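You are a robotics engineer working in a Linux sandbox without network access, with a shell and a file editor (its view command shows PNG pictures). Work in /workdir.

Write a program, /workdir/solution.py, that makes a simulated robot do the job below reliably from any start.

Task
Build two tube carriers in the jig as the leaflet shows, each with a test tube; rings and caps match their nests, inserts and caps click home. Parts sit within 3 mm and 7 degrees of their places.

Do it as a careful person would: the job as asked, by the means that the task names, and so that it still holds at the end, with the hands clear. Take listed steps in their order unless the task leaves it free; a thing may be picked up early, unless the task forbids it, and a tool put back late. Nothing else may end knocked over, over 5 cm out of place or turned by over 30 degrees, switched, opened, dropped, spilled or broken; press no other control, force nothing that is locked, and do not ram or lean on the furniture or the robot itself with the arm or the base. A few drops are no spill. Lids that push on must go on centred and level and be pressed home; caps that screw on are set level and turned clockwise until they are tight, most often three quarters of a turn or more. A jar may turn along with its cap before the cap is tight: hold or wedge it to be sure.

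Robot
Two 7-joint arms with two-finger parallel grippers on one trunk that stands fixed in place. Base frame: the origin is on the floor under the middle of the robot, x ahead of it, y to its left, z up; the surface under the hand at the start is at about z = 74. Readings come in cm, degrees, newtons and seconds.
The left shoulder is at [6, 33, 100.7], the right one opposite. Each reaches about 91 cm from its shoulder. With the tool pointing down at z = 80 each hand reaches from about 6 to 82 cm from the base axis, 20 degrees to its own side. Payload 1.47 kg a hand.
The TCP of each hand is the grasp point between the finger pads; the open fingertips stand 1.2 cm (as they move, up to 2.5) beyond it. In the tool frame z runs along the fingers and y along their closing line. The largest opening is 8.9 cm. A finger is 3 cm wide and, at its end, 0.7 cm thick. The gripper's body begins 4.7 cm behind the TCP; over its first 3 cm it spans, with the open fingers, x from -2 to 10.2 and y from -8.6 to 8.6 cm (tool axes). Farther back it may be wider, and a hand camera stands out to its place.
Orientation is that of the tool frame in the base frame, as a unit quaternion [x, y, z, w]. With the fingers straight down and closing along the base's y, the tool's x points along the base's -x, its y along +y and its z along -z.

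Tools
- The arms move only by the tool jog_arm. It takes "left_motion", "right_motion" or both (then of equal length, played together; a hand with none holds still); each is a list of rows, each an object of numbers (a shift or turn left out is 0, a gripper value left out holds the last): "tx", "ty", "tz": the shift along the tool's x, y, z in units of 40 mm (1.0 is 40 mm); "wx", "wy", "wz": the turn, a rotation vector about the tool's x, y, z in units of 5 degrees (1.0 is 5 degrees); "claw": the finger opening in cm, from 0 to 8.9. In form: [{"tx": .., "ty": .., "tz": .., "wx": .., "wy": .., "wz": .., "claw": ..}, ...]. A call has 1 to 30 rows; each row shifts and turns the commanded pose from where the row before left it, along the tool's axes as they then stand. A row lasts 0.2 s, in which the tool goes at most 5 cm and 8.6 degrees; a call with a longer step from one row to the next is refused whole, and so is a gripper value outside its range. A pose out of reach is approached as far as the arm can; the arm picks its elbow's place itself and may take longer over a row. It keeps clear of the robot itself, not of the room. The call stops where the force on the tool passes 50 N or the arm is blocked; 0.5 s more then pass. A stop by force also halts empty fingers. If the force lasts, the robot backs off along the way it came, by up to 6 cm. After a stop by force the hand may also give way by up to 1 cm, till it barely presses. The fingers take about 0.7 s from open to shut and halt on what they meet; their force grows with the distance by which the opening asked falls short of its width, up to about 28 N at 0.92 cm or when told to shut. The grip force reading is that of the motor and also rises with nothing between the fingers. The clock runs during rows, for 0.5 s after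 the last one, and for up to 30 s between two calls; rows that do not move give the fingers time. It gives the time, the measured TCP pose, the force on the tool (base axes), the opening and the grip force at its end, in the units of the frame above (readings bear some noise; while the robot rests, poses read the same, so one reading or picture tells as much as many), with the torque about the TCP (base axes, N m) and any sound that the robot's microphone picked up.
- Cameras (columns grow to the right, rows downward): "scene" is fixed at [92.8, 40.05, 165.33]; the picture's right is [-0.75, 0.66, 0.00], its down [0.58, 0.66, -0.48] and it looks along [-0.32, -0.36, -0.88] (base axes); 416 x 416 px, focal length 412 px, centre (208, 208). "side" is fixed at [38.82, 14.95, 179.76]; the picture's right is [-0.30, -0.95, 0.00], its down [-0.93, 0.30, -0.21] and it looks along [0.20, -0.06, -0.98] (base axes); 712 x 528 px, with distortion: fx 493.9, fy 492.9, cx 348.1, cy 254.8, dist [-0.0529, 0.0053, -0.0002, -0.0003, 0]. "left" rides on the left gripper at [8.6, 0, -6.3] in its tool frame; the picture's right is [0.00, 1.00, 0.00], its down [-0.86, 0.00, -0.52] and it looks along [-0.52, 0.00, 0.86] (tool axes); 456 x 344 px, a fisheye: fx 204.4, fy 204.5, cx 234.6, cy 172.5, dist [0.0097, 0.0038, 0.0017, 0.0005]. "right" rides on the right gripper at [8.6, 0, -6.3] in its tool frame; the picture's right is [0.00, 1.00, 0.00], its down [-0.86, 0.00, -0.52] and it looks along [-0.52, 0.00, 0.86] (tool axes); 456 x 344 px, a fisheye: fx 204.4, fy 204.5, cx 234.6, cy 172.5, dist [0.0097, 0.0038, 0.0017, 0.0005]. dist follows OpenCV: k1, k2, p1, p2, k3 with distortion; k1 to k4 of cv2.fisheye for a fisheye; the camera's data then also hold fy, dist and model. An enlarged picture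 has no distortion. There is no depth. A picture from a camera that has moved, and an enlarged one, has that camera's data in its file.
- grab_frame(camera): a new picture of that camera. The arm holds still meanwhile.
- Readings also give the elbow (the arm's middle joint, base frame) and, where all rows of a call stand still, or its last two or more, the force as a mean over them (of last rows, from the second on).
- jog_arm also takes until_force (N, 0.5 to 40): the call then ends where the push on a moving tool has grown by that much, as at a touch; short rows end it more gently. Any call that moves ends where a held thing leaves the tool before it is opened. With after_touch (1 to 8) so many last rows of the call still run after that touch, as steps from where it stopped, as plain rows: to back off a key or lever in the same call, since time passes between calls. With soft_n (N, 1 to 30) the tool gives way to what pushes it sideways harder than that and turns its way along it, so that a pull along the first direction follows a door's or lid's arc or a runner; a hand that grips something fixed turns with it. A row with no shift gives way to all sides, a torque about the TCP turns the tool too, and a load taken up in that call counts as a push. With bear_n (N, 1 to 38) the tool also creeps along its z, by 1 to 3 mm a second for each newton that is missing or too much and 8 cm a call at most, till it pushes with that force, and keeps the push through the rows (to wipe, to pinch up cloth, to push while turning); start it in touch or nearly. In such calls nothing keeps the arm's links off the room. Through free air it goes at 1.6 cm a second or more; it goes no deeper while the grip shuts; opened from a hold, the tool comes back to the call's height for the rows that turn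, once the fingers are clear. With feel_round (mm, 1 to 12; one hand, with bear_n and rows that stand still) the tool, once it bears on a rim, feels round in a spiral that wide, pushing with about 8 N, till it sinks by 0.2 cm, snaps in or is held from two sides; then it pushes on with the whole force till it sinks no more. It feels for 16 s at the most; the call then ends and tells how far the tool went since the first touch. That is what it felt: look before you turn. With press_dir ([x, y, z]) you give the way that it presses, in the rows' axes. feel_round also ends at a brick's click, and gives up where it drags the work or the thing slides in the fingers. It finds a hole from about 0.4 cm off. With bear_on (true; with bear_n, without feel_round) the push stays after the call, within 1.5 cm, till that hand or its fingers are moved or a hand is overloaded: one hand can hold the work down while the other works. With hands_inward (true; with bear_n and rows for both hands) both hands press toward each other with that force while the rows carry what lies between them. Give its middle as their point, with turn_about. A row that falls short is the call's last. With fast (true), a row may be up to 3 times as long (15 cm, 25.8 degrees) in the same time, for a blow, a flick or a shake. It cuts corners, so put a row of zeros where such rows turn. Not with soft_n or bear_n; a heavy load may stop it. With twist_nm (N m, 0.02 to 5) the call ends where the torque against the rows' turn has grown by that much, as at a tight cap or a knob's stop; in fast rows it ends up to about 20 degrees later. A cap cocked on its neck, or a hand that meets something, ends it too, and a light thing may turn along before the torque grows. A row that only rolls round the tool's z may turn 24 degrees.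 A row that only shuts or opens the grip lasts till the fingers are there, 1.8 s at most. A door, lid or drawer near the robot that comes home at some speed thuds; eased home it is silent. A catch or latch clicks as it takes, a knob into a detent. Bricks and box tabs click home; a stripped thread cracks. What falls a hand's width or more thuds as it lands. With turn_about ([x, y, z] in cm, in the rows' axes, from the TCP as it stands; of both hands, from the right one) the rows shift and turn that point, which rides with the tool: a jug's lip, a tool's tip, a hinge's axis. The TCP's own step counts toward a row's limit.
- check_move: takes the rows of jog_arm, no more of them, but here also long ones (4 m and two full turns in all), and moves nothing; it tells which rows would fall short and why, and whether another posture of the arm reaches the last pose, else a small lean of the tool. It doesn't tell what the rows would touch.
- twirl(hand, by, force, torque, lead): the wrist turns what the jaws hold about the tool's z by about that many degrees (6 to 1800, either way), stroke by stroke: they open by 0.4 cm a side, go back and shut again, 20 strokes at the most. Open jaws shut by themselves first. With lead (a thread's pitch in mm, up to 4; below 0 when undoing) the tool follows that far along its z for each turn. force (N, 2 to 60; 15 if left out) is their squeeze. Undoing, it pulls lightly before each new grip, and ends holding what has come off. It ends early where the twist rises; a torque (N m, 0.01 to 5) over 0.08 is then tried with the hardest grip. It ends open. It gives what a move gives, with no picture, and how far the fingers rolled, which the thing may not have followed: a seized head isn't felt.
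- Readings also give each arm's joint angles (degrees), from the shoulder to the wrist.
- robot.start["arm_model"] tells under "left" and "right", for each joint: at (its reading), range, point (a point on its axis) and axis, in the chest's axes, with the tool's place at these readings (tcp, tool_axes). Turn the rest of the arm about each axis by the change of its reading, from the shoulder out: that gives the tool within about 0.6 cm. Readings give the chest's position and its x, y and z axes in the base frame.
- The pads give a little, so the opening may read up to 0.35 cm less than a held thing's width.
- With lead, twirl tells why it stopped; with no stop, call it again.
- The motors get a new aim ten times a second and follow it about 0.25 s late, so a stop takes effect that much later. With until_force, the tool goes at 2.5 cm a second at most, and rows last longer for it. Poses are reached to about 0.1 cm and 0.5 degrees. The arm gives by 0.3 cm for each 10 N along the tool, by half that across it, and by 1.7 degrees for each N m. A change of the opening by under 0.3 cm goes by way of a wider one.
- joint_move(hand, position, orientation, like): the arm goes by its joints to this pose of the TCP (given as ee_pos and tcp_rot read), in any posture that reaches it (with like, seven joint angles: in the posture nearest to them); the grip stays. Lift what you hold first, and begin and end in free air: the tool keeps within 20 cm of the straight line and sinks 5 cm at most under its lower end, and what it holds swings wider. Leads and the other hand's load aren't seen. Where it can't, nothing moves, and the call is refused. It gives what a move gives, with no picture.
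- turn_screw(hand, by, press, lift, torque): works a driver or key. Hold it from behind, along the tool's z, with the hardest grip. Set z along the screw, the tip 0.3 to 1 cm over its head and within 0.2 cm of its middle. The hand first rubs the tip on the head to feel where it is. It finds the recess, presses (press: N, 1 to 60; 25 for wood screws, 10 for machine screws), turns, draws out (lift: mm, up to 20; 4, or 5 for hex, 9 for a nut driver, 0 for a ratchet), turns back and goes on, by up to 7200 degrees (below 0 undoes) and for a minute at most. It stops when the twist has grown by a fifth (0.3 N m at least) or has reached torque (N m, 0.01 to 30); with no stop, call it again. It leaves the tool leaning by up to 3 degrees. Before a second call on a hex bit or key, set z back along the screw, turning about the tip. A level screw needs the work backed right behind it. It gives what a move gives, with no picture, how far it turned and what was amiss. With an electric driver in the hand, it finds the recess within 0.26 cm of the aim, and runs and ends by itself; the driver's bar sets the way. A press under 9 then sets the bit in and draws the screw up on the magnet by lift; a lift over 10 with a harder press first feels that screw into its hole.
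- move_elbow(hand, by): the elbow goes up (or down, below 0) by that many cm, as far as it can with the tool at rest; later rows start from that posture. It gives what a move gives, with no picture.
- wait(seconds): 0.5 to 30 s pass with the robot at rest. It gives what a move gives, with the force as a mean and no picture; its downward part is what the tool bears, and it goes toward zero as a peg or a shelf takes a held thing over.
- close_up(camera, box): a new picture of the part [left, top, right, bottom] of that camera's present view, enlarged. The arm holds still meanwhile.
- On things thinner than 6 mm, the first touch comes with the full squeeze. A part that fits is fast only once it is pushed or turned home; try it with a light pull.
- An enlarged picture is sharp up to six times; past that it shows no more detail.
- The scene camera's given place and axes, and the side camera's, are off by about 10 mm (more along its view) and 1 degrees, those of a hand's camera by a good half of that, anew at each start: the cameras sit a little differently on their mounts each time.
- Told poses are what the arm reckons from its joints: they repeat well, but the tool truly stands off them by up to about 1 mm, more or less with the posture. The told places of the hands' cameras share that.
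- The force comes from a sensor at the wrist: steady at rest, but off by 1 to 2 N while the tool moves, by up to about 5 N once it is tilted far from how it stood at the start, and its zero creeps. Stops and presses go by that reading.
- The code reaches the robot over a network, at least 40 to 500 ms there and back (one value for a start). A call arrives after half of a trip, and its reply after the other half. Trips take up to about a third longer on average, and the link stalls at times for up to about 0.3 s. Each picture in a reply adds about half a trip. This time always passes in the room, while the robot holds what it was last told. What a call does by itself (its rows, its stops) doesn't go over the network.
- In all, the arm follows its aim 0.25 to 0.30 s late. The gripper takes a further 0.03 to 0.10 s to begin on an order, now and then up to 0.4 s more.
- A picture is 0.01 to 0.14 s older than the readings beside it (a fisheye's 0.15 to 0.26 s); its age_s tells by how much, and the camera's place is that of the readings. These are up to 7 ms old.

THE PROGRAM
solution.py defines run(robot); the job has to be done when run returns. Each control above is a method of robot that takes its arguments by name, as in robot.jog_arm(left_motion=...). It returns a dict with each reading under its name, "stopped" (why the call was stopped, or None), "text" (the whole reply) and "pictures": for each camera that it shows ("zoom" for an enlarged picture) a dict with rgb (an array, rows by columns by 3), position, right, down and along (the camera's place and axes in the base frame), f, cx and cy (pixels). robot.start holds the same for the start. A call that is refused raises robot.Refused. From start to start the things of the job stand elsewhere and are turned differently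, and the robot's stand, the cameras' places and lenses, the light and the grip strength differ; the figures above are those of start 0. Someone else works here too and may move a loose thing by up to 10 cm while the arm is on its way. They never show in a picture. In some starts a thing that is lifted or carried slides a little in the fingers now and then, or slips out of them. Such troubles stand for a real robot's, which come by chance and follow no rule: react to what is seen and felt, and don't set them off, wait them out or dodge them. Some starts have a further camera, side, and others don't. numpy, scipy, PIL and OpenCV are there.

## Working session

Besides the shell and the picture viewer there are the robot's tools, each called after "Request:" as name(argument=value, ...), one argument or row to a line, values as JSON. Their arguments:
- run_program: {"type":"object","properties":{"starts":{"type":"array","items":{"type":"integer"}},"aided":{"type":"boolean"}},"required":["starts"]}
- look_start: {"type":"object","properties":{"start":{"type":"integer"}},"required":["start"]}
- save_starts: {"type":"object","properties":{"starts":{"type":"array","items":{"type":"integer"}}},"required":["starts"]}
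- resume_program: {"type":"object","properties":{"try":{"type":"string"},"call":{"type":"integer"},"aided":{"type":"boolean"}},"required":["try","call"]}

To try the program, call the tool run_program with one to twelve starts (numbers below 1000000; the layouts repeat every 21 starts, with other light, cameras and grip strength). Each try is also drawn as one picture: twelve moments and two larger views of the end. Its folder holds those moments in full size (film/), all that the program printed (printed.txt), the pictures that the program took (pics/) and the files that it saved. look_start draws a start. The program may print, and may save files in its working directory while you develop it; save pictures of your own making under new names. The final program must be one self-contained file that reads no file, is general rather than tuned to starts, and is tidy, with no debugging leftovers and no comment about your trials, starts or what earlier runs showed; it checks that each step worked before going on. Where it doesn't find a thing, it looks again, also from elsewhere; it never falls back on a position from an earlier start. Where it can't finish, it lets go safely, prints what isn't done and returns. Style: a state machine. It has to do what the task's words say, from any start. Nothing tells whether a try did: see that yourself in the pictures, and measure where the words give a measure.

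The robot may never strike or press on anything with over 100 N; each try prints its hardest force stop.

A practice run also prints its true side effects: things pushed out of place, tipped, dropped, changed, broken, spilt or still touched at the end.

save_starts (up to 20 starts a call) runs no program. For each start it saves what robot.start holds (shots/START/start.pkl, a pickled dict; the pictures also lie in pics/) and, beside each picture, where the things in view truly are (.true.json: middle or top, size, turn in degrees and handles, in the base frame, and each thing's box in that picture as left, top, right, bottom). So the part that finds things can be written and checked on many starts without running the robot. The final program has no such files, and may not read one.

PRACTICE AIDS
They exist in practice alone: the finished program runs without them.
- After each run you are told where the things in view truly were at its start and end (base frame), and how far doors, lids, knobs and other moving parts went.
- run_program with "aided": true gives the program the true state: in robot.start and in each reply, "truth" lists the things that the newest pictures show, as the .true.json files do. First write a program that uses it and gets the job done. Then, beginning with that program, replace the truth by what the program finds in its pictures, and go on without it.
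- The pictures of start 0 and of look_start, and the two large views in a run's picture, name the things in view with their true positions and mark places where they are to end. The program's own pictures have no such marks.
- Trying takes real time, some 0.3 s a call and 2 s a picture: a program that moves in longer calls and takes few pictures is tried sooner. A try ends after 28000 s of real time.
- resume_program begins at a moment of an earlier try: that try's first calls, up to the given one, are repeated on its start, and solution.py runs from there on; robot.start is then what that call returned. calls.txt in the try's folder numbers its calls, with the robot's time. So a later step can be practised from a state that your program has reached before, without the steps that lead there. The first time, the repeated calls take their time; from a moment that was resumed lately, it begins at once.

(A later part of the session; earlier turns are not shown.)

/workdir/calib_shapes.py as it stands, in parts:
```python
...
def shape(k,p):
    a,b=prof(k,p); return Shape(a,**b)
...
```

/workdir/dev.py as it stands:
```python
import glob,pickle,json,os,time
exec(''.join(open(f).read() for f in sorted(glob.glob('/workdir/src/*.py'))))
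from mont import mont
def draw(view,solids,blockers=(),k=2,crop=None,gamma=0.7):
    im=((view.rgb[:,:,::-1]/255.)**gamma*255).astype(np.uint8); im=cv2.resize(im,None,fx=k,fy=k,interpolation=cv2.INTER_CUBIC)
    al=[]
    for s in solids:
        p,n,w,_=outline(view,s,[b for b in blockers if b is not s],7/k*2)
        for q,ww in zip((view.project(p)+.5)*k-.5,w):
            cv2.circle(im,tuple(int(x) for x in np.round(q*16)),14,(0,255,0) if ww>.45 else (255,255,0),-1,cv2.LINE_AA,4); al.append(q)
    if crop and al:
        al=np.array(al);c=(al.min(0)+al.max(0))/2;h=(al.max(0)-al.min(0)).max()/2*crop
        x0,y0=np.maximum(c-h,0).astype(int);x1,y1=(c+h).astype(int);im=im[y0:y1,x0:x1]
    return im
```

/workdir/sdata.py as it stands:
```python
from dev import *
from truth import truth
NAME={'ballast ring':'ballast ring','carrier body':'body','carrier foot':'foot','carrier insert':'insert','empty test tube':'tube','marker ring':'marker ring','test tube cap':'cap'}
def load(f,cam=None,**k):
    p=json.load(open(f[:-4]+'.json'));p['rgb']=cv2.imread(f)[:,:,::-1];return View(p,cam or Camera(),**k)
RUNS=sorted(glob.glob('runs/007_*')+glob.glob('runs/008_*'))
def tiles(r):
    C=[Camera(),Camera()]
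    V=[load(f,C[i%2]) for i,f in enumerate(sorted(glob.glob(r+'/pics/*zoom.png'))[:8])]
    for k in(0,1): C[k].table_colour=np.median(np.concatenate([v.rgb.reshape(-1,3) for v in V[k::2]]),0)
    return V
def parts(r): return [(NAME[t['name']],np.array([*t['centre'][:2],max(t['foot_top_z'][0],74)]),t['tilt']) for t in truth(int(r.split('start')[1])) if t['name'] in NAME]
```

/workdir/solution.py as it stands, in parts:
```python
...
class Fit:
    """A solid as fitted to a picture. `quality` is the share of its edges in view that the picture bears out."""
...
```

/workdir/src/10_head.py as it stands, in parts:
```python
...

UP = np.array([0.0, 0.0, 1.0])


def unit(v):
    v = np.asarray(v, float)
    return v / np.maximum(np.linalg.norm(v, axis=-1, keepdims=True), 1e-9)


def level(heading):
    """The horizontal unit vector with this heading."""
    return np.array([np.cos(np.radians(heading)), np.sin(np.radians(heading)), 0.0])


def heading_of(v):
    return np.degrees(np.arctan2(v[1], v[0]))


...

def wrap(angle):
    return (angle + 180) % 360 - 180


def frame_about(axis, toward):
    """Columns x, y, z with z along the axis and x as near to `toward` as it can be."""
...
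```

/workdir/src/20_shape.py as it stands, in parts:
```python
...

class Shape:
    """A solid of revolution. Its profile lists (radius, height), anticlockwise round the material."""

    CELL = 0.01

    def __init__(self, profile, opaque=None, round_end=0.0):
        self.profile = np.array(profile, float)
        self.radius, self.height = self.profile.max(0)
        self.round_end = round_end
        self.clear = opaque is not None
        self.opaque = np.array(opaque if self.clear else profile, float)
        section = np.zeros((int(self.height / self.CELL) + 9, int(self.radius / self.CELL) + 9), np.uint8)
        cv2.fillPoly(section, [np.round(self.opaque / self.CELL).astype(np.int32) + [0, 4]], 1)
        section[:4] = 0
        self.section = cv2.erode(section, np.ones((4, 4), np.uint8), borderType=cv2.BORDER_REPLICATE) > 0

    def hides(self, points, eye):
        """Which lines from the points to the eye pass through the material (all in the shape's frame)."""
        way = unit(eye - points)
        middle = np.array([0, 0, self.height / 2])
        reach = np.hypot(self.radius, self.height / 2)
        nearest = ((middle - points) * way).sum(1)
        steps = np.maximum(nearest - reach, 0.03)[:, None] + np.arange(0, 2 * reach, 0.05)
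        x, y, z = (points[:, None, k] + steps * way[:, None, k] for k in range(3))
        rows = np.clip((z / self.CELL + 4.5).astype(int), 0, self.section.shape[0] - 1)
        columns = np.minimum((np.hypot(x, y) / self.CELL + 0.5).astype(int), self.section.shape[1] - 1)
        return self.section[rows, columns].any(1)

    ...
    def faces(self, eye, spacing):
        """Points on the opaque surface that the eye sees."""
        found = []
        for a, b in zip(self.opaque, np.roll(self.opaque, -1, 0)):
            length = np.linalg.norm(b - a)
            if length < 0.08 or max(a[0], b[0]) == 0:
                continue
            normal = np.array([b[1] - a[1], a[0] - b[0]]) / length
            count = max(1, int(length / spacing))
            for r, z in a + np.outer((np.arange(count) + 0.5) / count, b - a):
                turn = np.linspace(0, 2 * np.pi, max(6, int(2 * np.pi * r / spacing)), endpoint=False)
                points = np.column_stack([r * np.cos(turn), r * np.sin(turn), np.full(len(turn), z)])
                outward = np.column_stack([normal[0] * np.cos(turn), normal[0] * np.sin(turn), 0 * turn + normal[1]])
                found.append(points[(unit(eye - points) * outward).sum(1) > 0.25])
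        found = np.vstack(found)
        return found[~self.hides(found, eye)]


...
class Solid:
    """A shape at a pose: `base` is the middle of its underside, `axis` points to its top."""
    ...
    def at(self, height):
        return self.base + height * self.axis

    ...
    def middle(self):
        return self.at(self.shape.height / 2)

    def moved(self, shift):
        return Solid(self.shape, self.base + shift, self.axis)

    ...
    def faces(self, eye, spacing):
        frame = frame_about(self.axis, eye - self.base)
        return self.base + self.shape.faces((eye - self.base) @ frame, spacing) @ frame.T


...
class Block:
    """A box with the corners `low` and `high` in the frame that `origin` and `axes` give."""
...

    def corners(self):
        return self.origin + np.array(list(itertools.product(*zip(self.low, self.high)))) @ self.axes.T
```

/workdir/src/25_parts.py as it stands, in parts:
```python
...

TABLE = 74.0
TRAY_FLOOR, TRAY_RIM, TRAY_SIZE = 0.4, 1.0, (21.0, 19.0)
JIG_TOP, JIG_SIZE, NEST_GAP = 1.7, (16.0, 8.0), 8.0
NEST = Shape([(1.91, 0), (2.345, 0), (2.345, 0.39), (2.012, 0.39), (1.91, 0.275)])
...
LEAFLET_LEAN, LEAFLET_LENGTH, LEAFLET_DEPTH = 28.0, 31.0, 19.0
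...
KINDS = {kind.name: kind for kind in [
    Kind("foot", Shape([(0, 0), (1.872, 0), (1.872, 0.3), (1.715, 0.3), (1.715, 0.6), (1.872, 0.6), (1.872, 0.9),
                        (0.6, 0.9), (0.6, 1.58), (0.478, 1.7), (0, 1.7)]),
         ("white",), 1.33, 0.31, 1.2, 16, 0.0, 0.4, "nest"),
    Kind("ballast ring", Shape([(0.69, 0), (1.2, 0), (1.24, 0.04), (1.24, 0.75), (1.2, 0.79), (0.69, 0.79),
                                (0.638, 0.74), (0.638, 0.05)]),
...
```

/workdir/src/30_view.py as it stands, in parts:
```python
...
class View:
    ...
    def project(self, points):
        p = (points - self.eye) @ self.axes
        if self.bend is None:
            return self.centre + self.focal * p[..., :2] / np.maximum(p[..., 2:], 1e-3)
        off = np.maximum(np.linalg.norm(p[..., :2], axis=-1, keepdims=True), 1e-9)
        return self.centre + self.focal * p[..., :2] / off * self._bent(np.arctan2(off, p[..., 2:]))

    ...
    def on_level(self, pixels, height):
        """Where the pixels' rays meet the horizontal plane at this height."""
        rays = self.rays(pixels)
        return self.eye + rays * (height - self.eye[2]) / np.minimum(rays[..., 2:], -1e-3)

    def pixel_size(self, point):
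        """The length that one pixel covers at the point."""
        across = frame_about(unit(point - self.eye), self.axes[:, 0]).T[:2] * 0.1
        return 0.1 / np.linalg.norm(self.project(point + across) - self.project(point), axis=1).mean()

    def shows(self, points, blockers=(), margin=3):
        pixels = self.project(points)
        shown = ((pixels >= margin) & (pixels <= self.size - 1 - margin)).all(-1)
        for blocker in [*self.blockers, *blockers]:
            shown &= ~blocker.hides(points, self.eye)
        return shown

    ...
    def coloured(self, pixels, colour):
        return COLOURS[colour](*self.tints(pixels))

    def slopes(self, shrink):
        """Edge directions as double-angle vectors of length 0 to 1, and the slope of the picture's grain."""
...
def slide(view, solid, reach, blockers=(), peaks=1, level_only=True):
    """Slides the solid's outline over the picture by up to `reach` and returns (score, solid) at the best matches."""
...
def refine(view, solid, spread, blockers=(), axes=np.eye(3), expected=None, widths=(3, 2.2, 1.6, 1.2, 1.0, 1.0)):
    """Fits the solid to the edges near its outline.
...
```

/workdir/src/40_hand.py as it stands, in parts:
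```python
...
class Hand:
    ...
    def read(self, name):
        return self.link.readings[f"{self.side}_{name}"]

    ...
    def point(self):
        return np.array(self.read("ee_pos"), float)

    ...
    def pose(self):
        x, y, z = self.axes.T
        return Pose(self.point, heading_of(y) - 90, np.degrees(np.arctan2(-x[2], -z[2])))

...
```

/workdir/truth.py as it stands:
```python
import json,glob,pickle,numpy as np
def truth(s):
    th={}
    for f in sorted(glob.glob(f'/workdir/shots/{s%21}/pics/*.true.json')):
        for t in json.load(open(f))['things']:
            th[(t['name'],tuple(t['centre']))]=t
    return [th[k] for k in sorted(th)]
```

View /workdir/v/a.png

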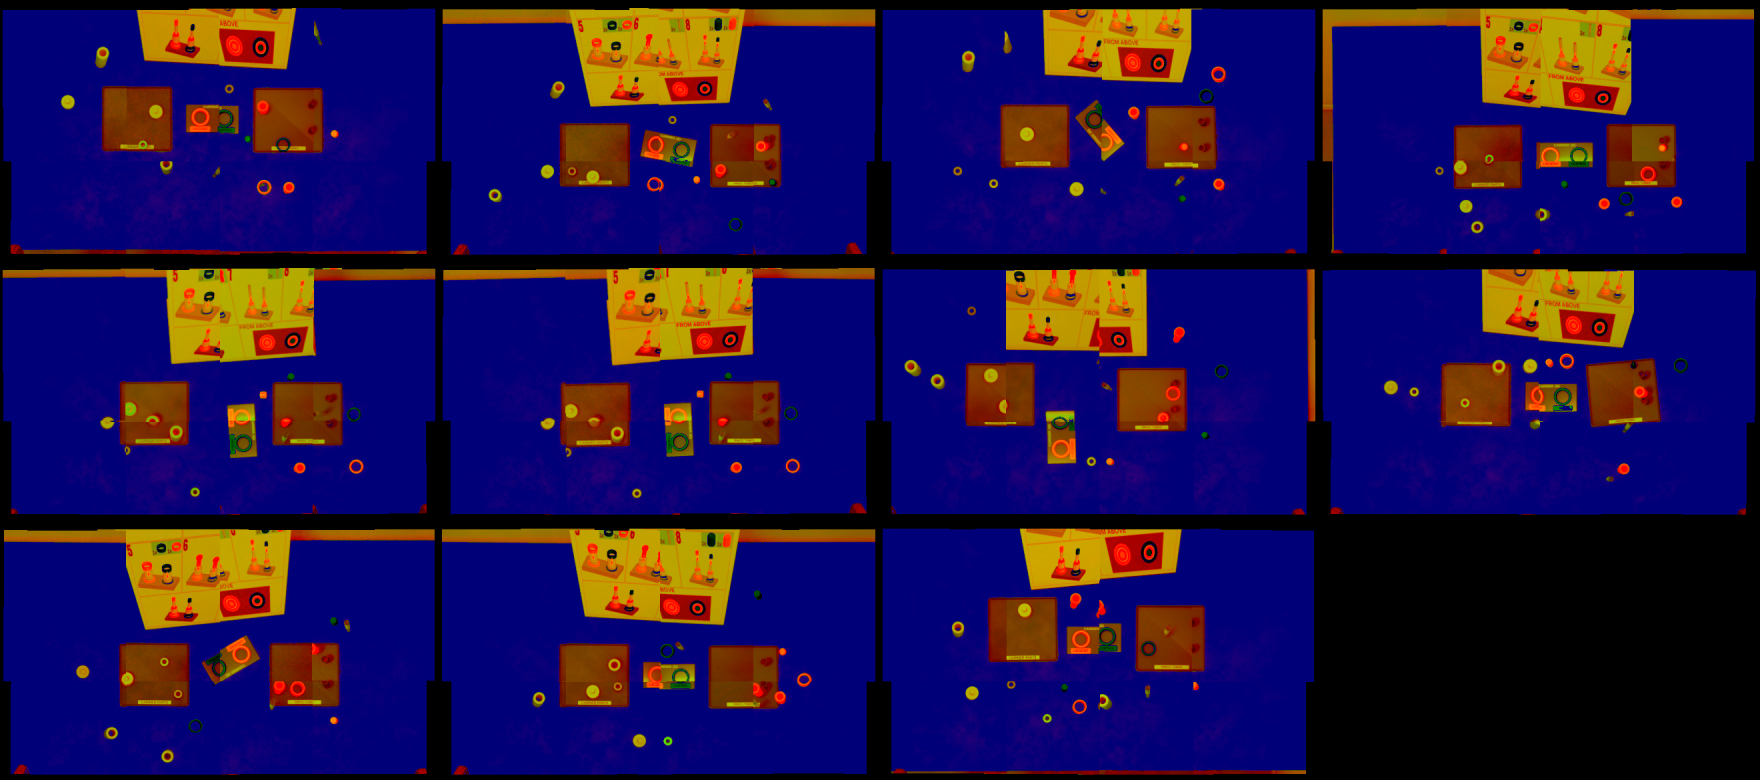

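```bash
cd /workdir && python3 - <<'E'
p='src/20_shape.py';s=open(p).read()
s=s.replace('''borderType=cv2.BORDER_REPLICATE) > 0
''','''borderType=cv2.BORDER_REPLICATE) > 0
        self.skin = np.vstack([circle(r, z, 0.3) for a, b in zip(self.profile, np.roll(self.profile, -1, 0))
                               if b[1] >= a[1] for r, z in np.linspace(a, b, int(np.linalg.norm(b - a) / 0.4) + 2)])
''')
s=s.replace('''class Shape:
''','''def circle(radius, height, spacing):
    turn = np.linspace(0, 2 * np.pi, max(6, int(2 * np.pi * radius / spacing)), endpoint=False)
    return np.column_stack([radius * np.cos(turn), radius * np.sin(turn), np.full(len(turn), height)])


class Shape:
''')
s=s.replace('''                turn = np.linspace(0, 2 * np.pi, max(6, int(2 * np.pi * r / spacing)), endpoint=False)
                points = np.column_stack([r * np.cos(turn), r * np.sin(turn), np.full(len(turn), z)])
                outward = np.column_stack([normal[0] * np.cos(turn), normal[0] * np.sin(turn), 0 * turn + normal[1]])
''','''                points = circle(r, z, spacing)
                outward = points * [normal[0] / r, normal[0] / r, 0] + normal[1] * UP
''')
s=s.replace('''    def hides(self, points, eye):
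        frame = frame_about''','''    def skin(self):
        return self.base + self.shape.skin @ frame_about(self.axis, level(0)).T

    def hides(self, points, eye):
        frame = frame_about''')
s=s.replace('''    def corners(self):
        return self.origin + np.array(list(itertools.product(*zip(self.low, self.high)))) @ self.axes.T
''','''    def covers(self, point, margin=0.0):
        """Whether a level block lies over or under the point."""
        place = ((point - self.origin) @ self.axes)[:2]
        return bool(np.all((place > self.low[:2] - margin) & (place < self.high[:2] + margin)))

    def top(self, spacing, rim=np.inf):
        """Points on the upper face, up to `rim` from its border."""
        x, y = (np.linspace(a, b, int((b - a) / spacing) + 2) for a, b in zip(self.low[:2], self.high[:2]))
        points = np.array(list(itertools.product(x, y, self.high[2:])))
        inward = np.minimum(points - self.low, self.high - points)[:, :2].min(1)
        return self.origin + points[inward <= rim] @ self.axes.T


def slab(middle, heading, size, height):
    """A level block on the table."""
    half = np.array(size) / 2
    return Block(np.array([*middle[:2], TABLE]), frame_about(UP, level(heading)), np.array([*-half, 0]), np.array([*half, height]))
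''')
open(p,'w').write(s)
p='src/25_parts.py';s=open(p).read()
s=s.replace('TABLE = 74.0\n','').replace('JIG_SIZE, NEST_GAP = 1.7, (16.0, 8.0)','JIG_SIZE, NEST_GAP = 1.7, (16.0, 8.8)')
open(p,'w').write(s)
p='src/10_head.py';s=open(p).read()
s=s.replace('UP = np.array([0.0, 0.0, 1.0])\n','UP = np.array([0.0, 0.0, 1.0])\nTABLE = 74.0\n')
s=s.replace('''def wrap(angle):''','''def apart(a, b):
    """The horizontal distance between two points."""
    return float(np.hypot(*(a - b)[:2]))


def wrap(angle):''')
open(p,'w').write(s)
E
cat > src/50_bench.py <<'E'
# ---------------------------------------------------------------- the bench

@dataclass(eq=False)
class Part:
    kind: Kind
    colour: str
    solid: Solid

    def __str__(self):
        return f"{self.colour} {self.kind.name}"


@dataclass(eq=False)
class Nest:
    colour: str
    solid: Solid
    parts: dict = field(default_factory=dict)

    def seat(self, kind):
        """Where a part of this kind belongs."""
        return Solid(kind.shape, self.solid.at(kind.seat))

    def guide(self, kind):
        """What a part of this kind fits onto, and its colour."""
        guide = self.parts.get(kind.guide, self)
        return guide.solid, guide.colour

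    def shift(self, way):
        for thing in [self, *self.parts.values()]:
            thing.solid = thing.solid.moved(way)


class Chart:
    """The bench from above: for each cell, whether bare table shows there."""

    CELL, CORNER, EXTENT = 0.2, np.array([26.0, -68.0]), np.array([80.0, 136.0])

    def __init__(self, views):
        cells = np.indices((self.EXTENT / self.CELL).astype(int)).transpose(1, 2, 0)
        self.places = np.dstack([self.CORNER + cells * self.CELL, np.full(cells.shape[:2], TABLE + TRAY_FLOOR)])
        nearest = np.full(cells.shape[:2], np.inf)
        self.bare = np.zeros(cells.shape[:2], bool)
        for view in views:
            pixels, distance = view.project(self.places), np.linalg.norm(self.places - view.eye, axis=2)
            better = ((pixels >= 0) & (pixels <= view.size - 1)).all(2) & (distance < nearest)
            nearest[better], self.bare[better] = distance[better], view.coloured(pixels, "table")[better]
        self.seen = np.isfinite(nearest)

    def limits(self):
        """The lowest and the highest x and y of the table."""
        xs, ys = self.places[self.bare.mean(1) > 0.25, 0, 0], self.places[0, self.bare.mean(0) > 0.25, 1]
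        return np.array([xs.min(), ys.min()]), np.array([xs.max(), ys.max()])

    def trays(self):
        """The places where a tray's rectangle has tray inside its border and table outside."""
        covered = (self.seen & ~self.bare).astype(np.float32)
        span = int((np.hypot(*TRAY_SIZE) / 2 + 1.5) / self.CELL)
        offsets = (np.indices((2 * span + 1,) * 2).transpose(1, 2, 0) - span) * self.CELL
        best, headings = np.zeros(covered.shape, np.float32), np.zeros(covered.shape)
        for heading in np.arange(0, 180, 1.5):
            outside = (abs(offsets @ frame_about(UP, level(heading))[:2, :2]) - np.array(TRAY_SIZE) / 2).max(2)
            inner, outer = (outside < 0) & (outside > -1.2), (outside >= 0) & (outside < 1.2)
            scores = cv2.filter2D(covered, -1, inner / inner.sum() - outer / outer.sum())
            headings[scores > best], best = heading, np.maximum(best, scores)
        trays = []
        while best.max() > 0.55:
            cell = np.unravel_index(best.argmax(), best.shape)
            trays.append(slab(self.places[cell], headings[cell], TRAY_SIZE, TRAY_RIM))
            cv2.circle(best, (int(cell[1]), int(cell[0])), span, 0.0, -1)
        return trays

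    def leaflet(self, trays):
        """The leaning leaflet, placed by the straight front edge of the largest thing that is not a tray."""
        low, high = self.limits()
        covered = self.seen & ~self.bare & ((self.places[..., :2] > low + 2) & (self.places[..., :2] < high - 2)).all(2)
        for tray in trays:
            covered &= (abs((self.places - tray.origin) @ tray.axes)[..., :2] > tray.high[:2] + 0.5).any(2)
        covered = cv2.morphologyEx(covered.astype(np.uint8), cv2.MORPH_OPEN, np.ones((27, 27), np.uint8))
        _, labels, stats, _ = cv2.connectedComponentsWithStats(covered)
        if len(stats) < 2 or stats[1:, cv2.CC_STAT_AREA].max() * self.CELL ** 2 < 200:
            return None
        points = self.places[labels == 1 + stats[1:, cv2.CC_STAT_AREA].argmax()] * [1, 1, 0] + TABLE * UP
        fronts = []
        for heading in np.arange(-30, 30, 0.5):
            depth = points @ level(heading)
            front = depth < np.percentile(depth, 1) + 1
            fronts.append((np.ptp(points[front] @ level(heading + 90)), front.sum(), heading, np.percentile(depth, 1), front))
        widest = max(front[0] for front in fronts)
        _, _, heading, depth, front = max((f for f in fronts if f[0] > widest - 2), key=lambda f: f[1])
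        back, across, lean = level(heading), level(heading + 90), np.radians(LEAFLET_LEAN)
        ends = points[front] @ across
        slope = np.sin(lean) * back + np.cos(lean) * UP
        return Block(depth * back + TABLE * UP, np.column_stack([across, slope, np.cross(across, slope)]) * [-1, 1, -1],
                     np.array([-ends.max() - 0.5, 0, -LEAFLET_DEPTH]), np.array([-ends.min() + 0.5, LEAFLET_LENGTH, 0.3]))


class Bench:
    """Where everything on the bench is believed to be."""

    def __init__(self):
        self.nests, self.loose, self.holders = [], [], []
        self.trays, self.leaflet, self.limits = [], None, None

    def chart(self, views):
        chart = Chart(views)
        self.limits, self.trays = chart.limits(), chart.trays()
        self.leaflet = chart.leaflet(self.trays)

    @property
    def jig(self):
        one, other = (nest.solid.base for nest in self.nests)
        return slab((one + other) / 2, heading_of(other - one), JIG_SIZE, JIG_TOP)

    def floor(self, point):
        """The height of the surface under the point."""
        if self.nests and self.jig.covers(point, -0.4):
            return TABLE + JIG_TOP
        return TABLE + TRAY_FLOOR * any(tray.covers(point) for tray in self.trays)

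    def on_table(self, point, margin=0.0):
        return bool(np.all((point[:2] > self.limits[0] + margin) & (point[:2] < self.limits[1] - margin)))

    def solids(self, *but):
        """The solids on the bench, without those of the given parts and nests."""
        things = self.loose + [thing for nest in self.nests for thing in [nest, *nest.parts.values()]]
        return [thing.solid for thing in things if thing not in but] + self.holders

    def blockers(self, near, *but):
        """What may stand in a camera's way near the point."""
        return [solid for solid in self.solids(*but) if apart(solid.middle, near) < 13]

    def obstacles(self, *but):
        """Points on everything that a hand must keep clear of."""
        points = [solid.skin() for solid in self.solids(*but)] + [tray.top(0.3, rim=0.7) for tray in self.trays]
        if self.nests:
            points.append(self.jig.top(0.45))
        if self.leaflet:
            face = self.leaflet.top(1.0)
            points += [face, self.leaflet.top(1.0, rim=0) * [1, 1, 0] + (TABLE + 0.3) * UP]
        return np.vstack(points or [np.zeros((1, 3))])


E
cat > src/55_search.py <<'E'
# ---------------------------------------------------------------- finding things

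def colour_share(view, solid, colour, blockers=()):
    """The share of the solid's surface in view that has this colour."""
    points = solid.faces(view.eye, 0.25)
    points = points[view.shows(points, blockers)]
    return float(view.coloured(view.project(points), colour).mean()) if len(points) else 0.0


def locate(view, solid, colour, reach, spread, blockers=(), axes=np.eye(3), level_only=True):
    """The best fit of a solid of this colour within `reach` of where it is expected."""
    best = Fit(solid, 0.0, 0.0, np.eye(3))
    for _, guess in slide(view, solid, reach, blockers, 2, level_only):
        fit = refine(view, guess, spread, blockers, axes)
        fit.quality *= min(1.0, colour_share(view, fit.solid, colour, blockers) / 0.7)
        best = max(best, fit, key=lambda f: f.quality)
    return best


def resting_poses(shape, posture):
    """The ways in which a shape rests on a level surface, with its middle over the origin."""
    if posture == "upright":
        return [Solid(shape, np.zeros(3))]
    if posture == "inverted":
        return [Solid(shape, shape.height * UP, -UP)]
    pitches = np.radians(np.arange(-20, 20.5, 0.5))[:, None]
    radii, heights = shape.profile[:, 0], shape.profile[:, 1] - shape.height / 2
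    middles = (radii * np.cos(pitches) - heights * np.sin(pitches)).max(1)
    pitch = pitches[middles.argmin(), 0]
    axes = [np.cos(pitch) * level(heading) + np.sin(pitch) * UP for heading in range(0, 360, 15)]
    return [Solid(shape, middles.min() * UP - axis * shape.height / 2, axis) for axis in axes]


def seeds(view, shape, colour, pitch):
    """Pixels about `pitch` apart that have enough edges of this colour round them for the shape."""
    pixel = view.pixel_size(view.on_level(view.size / 2, TABLE))
    pixels = np.indices(view.size[::-1]).transpose(1, 2, 0)[..., ::-1]
    tinted = cv2.dilate(view.coloured(pixels, colour).astype(np.uint8), np.ones((3, 3), np.uint8)) > 0
    edges = tinted & (np.linalg.norm(view.slopes(1)[0], axis=2) > 0.55)
    window, step = int((2 * shape.radius + pitch) / pixel), max(int(pitch / pixel), 3)
    counts = cv2.boxFilter(edges.astype(np.float32), -1, (window, window), normalize=False)
    grid = np.s_[step // 2::step, step // 2::step]
    return pixels[grid][counts[grid] > 7 * shape.radius / pixel]


def search(views, bench, shape, colour, posture="upright", floor=None, known=()):
    """Fits of the shape in the views, best first. Places that the known solids take up are left out."""
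    floor, poses, guesses = floor or bench.floor, resting_poses(shape, posture), []
    for view in views:
        for pixel in seeds(view, shape, colour, 1.6):
            place = view.on_level(pixel, TABLE + poses[0].middle[2])
            place = view.on_level(pixel, floor(place) + poses[0].middle[2])
            hidden = bench.leaflet and bench.leaflet.hides(place[None], view.eye)[0]
            if hidden or not bench.on_table(place) or any(overlap(shape, place, solid, 1.2) for solid in known):
                continue
            matches = [match for pose in poses[:12] for match in slide(view, pose.moved(place - pose.middle), 0.9)]
            score, solid = max(matches, key=lambda match: match[0], default=(0.0, None))
            if score > 0.25 and colour_share(view, solid, colour) > 0.25:
                guesses.append((score, view, solid))
    fits, tried = [], []
    for _, view, solid in sorted(guesses, key=lambda guess: -guess[0]):
        if len(tried) < 30 and all(apart(solid.middle, place) > 0.6 for place in tried):
            tried.append(solid.middle)
            place = view.on_level(view.project(solid.middle), floor(solid.middle) + poses[0].middle[2])
            fits.append(judge(views, solid.moved(place - solid.middle), colour, known))
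    fits = [fit for fit in fits if not any(overlap(shape, fit.solid.middle, solid) for solid in known)]
    return sorted(fits, key=lambda fit: -fit.quality)


def judge(views, solid, colour, known=()):
    """The solid's fit to all the views that show it: its mean pose and its mean quality."""
    blockers = [other for other in known if apart(other.middle, solid.middle) < 8]
    spread = [0.3, 0.3, 0.02, 0, 0, 0 if abs(solid.axis[2]) > 0.9 else 10]
    fits = [locate(view, solid, colour, 0.45, spread, blockers) for view in views if view.shows(solid.middle[None])[0]]
    weights = np.array([fit.in_view ** 4 for fit in fits])
    if weights.sum() < 0.1:
        return Fit(solid, 0.0, 0.0, np.eye(3))
    qualities = np.array([fit.quality for fit in fits])
    trust = weights * qualities ** 4 + 1e-9
    solid = Solid(solid.shape, trust @ [fit.solid.base for fit in fits] / trust.sum(), unit(trust @ [fit.solid.axis for fit in fits]))
    return Fit(solid, float(weights @ qualities / (weights.sum() + 0.1)), float(weights.max()), np.eye(3))


def overlap(shape, middle, solid, tolerance=0.3):
    """Whether a shape with this middle would take up the solid's place."""
    along = np.clip((middle - solid.base) @ solid.axis, 0, solid.shape.height)
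    return apart(middle, solid.at(along)) < shape.radius + solid.shape.radius - tolerance


def find_nests(views, bench):
    """The best pair of a yellow and a blue nest that lie as far apart as the jig has them."""
    colours = KINDS["cap"].colours
    found = [[fit for view in views for fit in search([view], bench, NEST, colour, floor=lambda _: TABLE + JIG_TOP)]
             for colour in colours]
    pairs = [pair for pair in itertools.product(*found) if min(fit.quality for fit in pair) > 0.2
             and abs(apart(pair[0].solid.base, pair[1].solid.base) - NEST_GAP) < 2.5]
    best = max(pairs, key=lambda pair: pair[0].quality + pair[1].quality, default=())
    return [Nest(colour, fit.solid) for colour, fit in zip(colours, best)]


def calibrate(camera, sightings, nests):
    """Solves for the camera's mount and the nests' places from (view, nest, fit) sightings, and gives the misfit."""
    terms = []
    for view, nest, fit in sightings:
        seen = (fit.solid.middle - view.eye) @ view.axes
        spread = np.linalg.inv(view.axes.T @ fit.information @ view.axes) + 0.025 ** 2 * np.eye(3) + np.outer(seen, seen) * 0.006 ** 2
        terms.append((view, nests.index(nest), seen, np.linalg.cholesky(np.linalg.inv(spread)).T))
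    believed = np.array([nest.solid.middle for nest in nests])

    def misfits(values):
        turn, places = Rotation.from_rotvec(values[3:6]).as_matrix(), values[6:].reshape(-1, 3)
        found = [root @ (((places[index] - view.told_eye) @ view.told_axes - values[:3]) @ turn - seen)
                 for view, index, seen, root in terms]
        return np.concatenate([*found, values[:6] / [0.4, 0.4, 0.8, 0.012, 0.012, 0.012],
                               ((places - believed) / [3, 3, 0.02]).ravel()])

    solution = least_squares(misfits, np.concatenate([camera.mount, believed.ravel()]), loss="soft_l1", f_scale=2)
    camera.mount = solution.x[:6]
    for nest, place in zip(nests, solution.x[6:].reshape(-1, 3)):
        nest.shift((place - nest.solid.middle) * [1, 1, 0])
    return float(np.sqrt(np.mean(solution.fun[:3 * len(terms)] ** 2)))


E
cat > t.py <<'E'
from sdata import *
for r in RUNS:
    V=tiles(r);t0=time.time();b=Bench();b.chart(V);t1=time.time();N=find_nests(V,b)
    T={t['name']:t for t in truth(int(r.split('start')[1]))}
    L=b.leaflet;lf=[(L.origin+L.axes[:,0]*x).round(1)[:2].tolist() for x in(L.low[0],L.high[0])]
    print(r[5:],np.round(b.limits).ravel(),[(t.origin[:2].round(1).tolist(),round(heading_of(t.axes[:,0]))) for t in b.trays],lf,L.axes[:,2].round(2),(sum(n.solid.base for n in N)/2-T['carrier jig']['centre']).round(1)[:2] if 'carrier jig' in T else len(N),round(t1-t0,1),round(time.time()-t1,1))
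E
python3 t.py
```

```text
007_start11 [ 29. -65. 101.  65.] [([68.2, 24.8], 90), ([67.8, -20.6], 90)] [[85.0, 7.7], [83.3, -20.7]] [-0.88  0.05  0.47] [0.6 0.1] 1.7 1.8
008_start111 [ 28. -65.  97.  65.] [([57.4, 19.4], 90), ([57.2, -25.8], 90), ([105.6, -54.2], 90)] [[71.7, 21.3], [74.3, -21.8]] [-0.88 -0.05  0.47] [ 0.2 -0.1] 1.8 2.4
008_start134 [ 28. -65. 101.  65.] [([63.2, 19.2], 90), ([62.6, -24.4], 90)] [[81.9, 17.0], [79.4, -15.7]] [-0.88  0.07  0.47] [-0.3  1.3] 3.5 4.0
008_start160 [ 28. -64.  98.  62.] [([57.2, -30.6], 90), ([56.8, 15.4], 90)] [[73.0, 17.7], [71.0, -27.5]] [-0.88  0.04  0.47] [0.1 0.3] 2.6 2.2
008_start183 [ 28. -65.  99.  65.] [([57.8, -26.4], 90), ([57.8, 19.6], 90)] [[73.0, 15.1], [74.8, -20.0]] [-0.88 -0.05  0.47] [ 0.2 -1. ] 2.4 3.3
008_start204 [ 28. -65.  98.  65.] [([58.0, -25.4], 90), ([57.4, 19.2], 90)] [[73.1, 14.9], [74.9, -19.3]] [-0.88 -0.05  0.47] [ 0.5 -0.1] 3.7 4.4
008_start22 [ 28. -62. 101.  65.] [([62.0, -15.6], 90), ([63.6, 29.8], 90)] [[77.1, 28.5], [76.3, -14.7]] [-0.88  0.02  0.47] [0.8 0.4] 3.9 4.1
008_start228 [ 28. -65. 101.  65.] [([63.6, 19.0], 90), ([64.2, -25.0], 96), ([91.6, 6.8], 90)] [[78.9, -3.9], [80.3, -26.6]] [-0.88 -0.05  0.47] [ 0.3 -0.1] 3.8 3.4
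008_start44 [ 28. -64.  98.  65.] [([57.6, 19.6], 90), ([57.6, -25.4], 90)] [[71.3, 23.1], [75.8, -20.0]] [-0.88 -0.09  0.47] [-0.3  0.1] 3.6 4.1
008_start67 [ 28. -65.  97.  65.] [([57.4, 19.6], 90), ([56.8, -25.2], 90)] [[75.2, 23.2], [72.6, -19.9]] [-0.88  0.05  0.47] [-0.5  0.5] 3.4 4.0
008_start89 [ 29. -64. 101.  65.] [([71.0, 23.0], 92), ([68.4, -21.2], 90)] [[84.4, 6.0], [87.7, -13.4]] [-0.87 -0.15  0.47] [ 0.2 -0.1] 3.3 5.5
```

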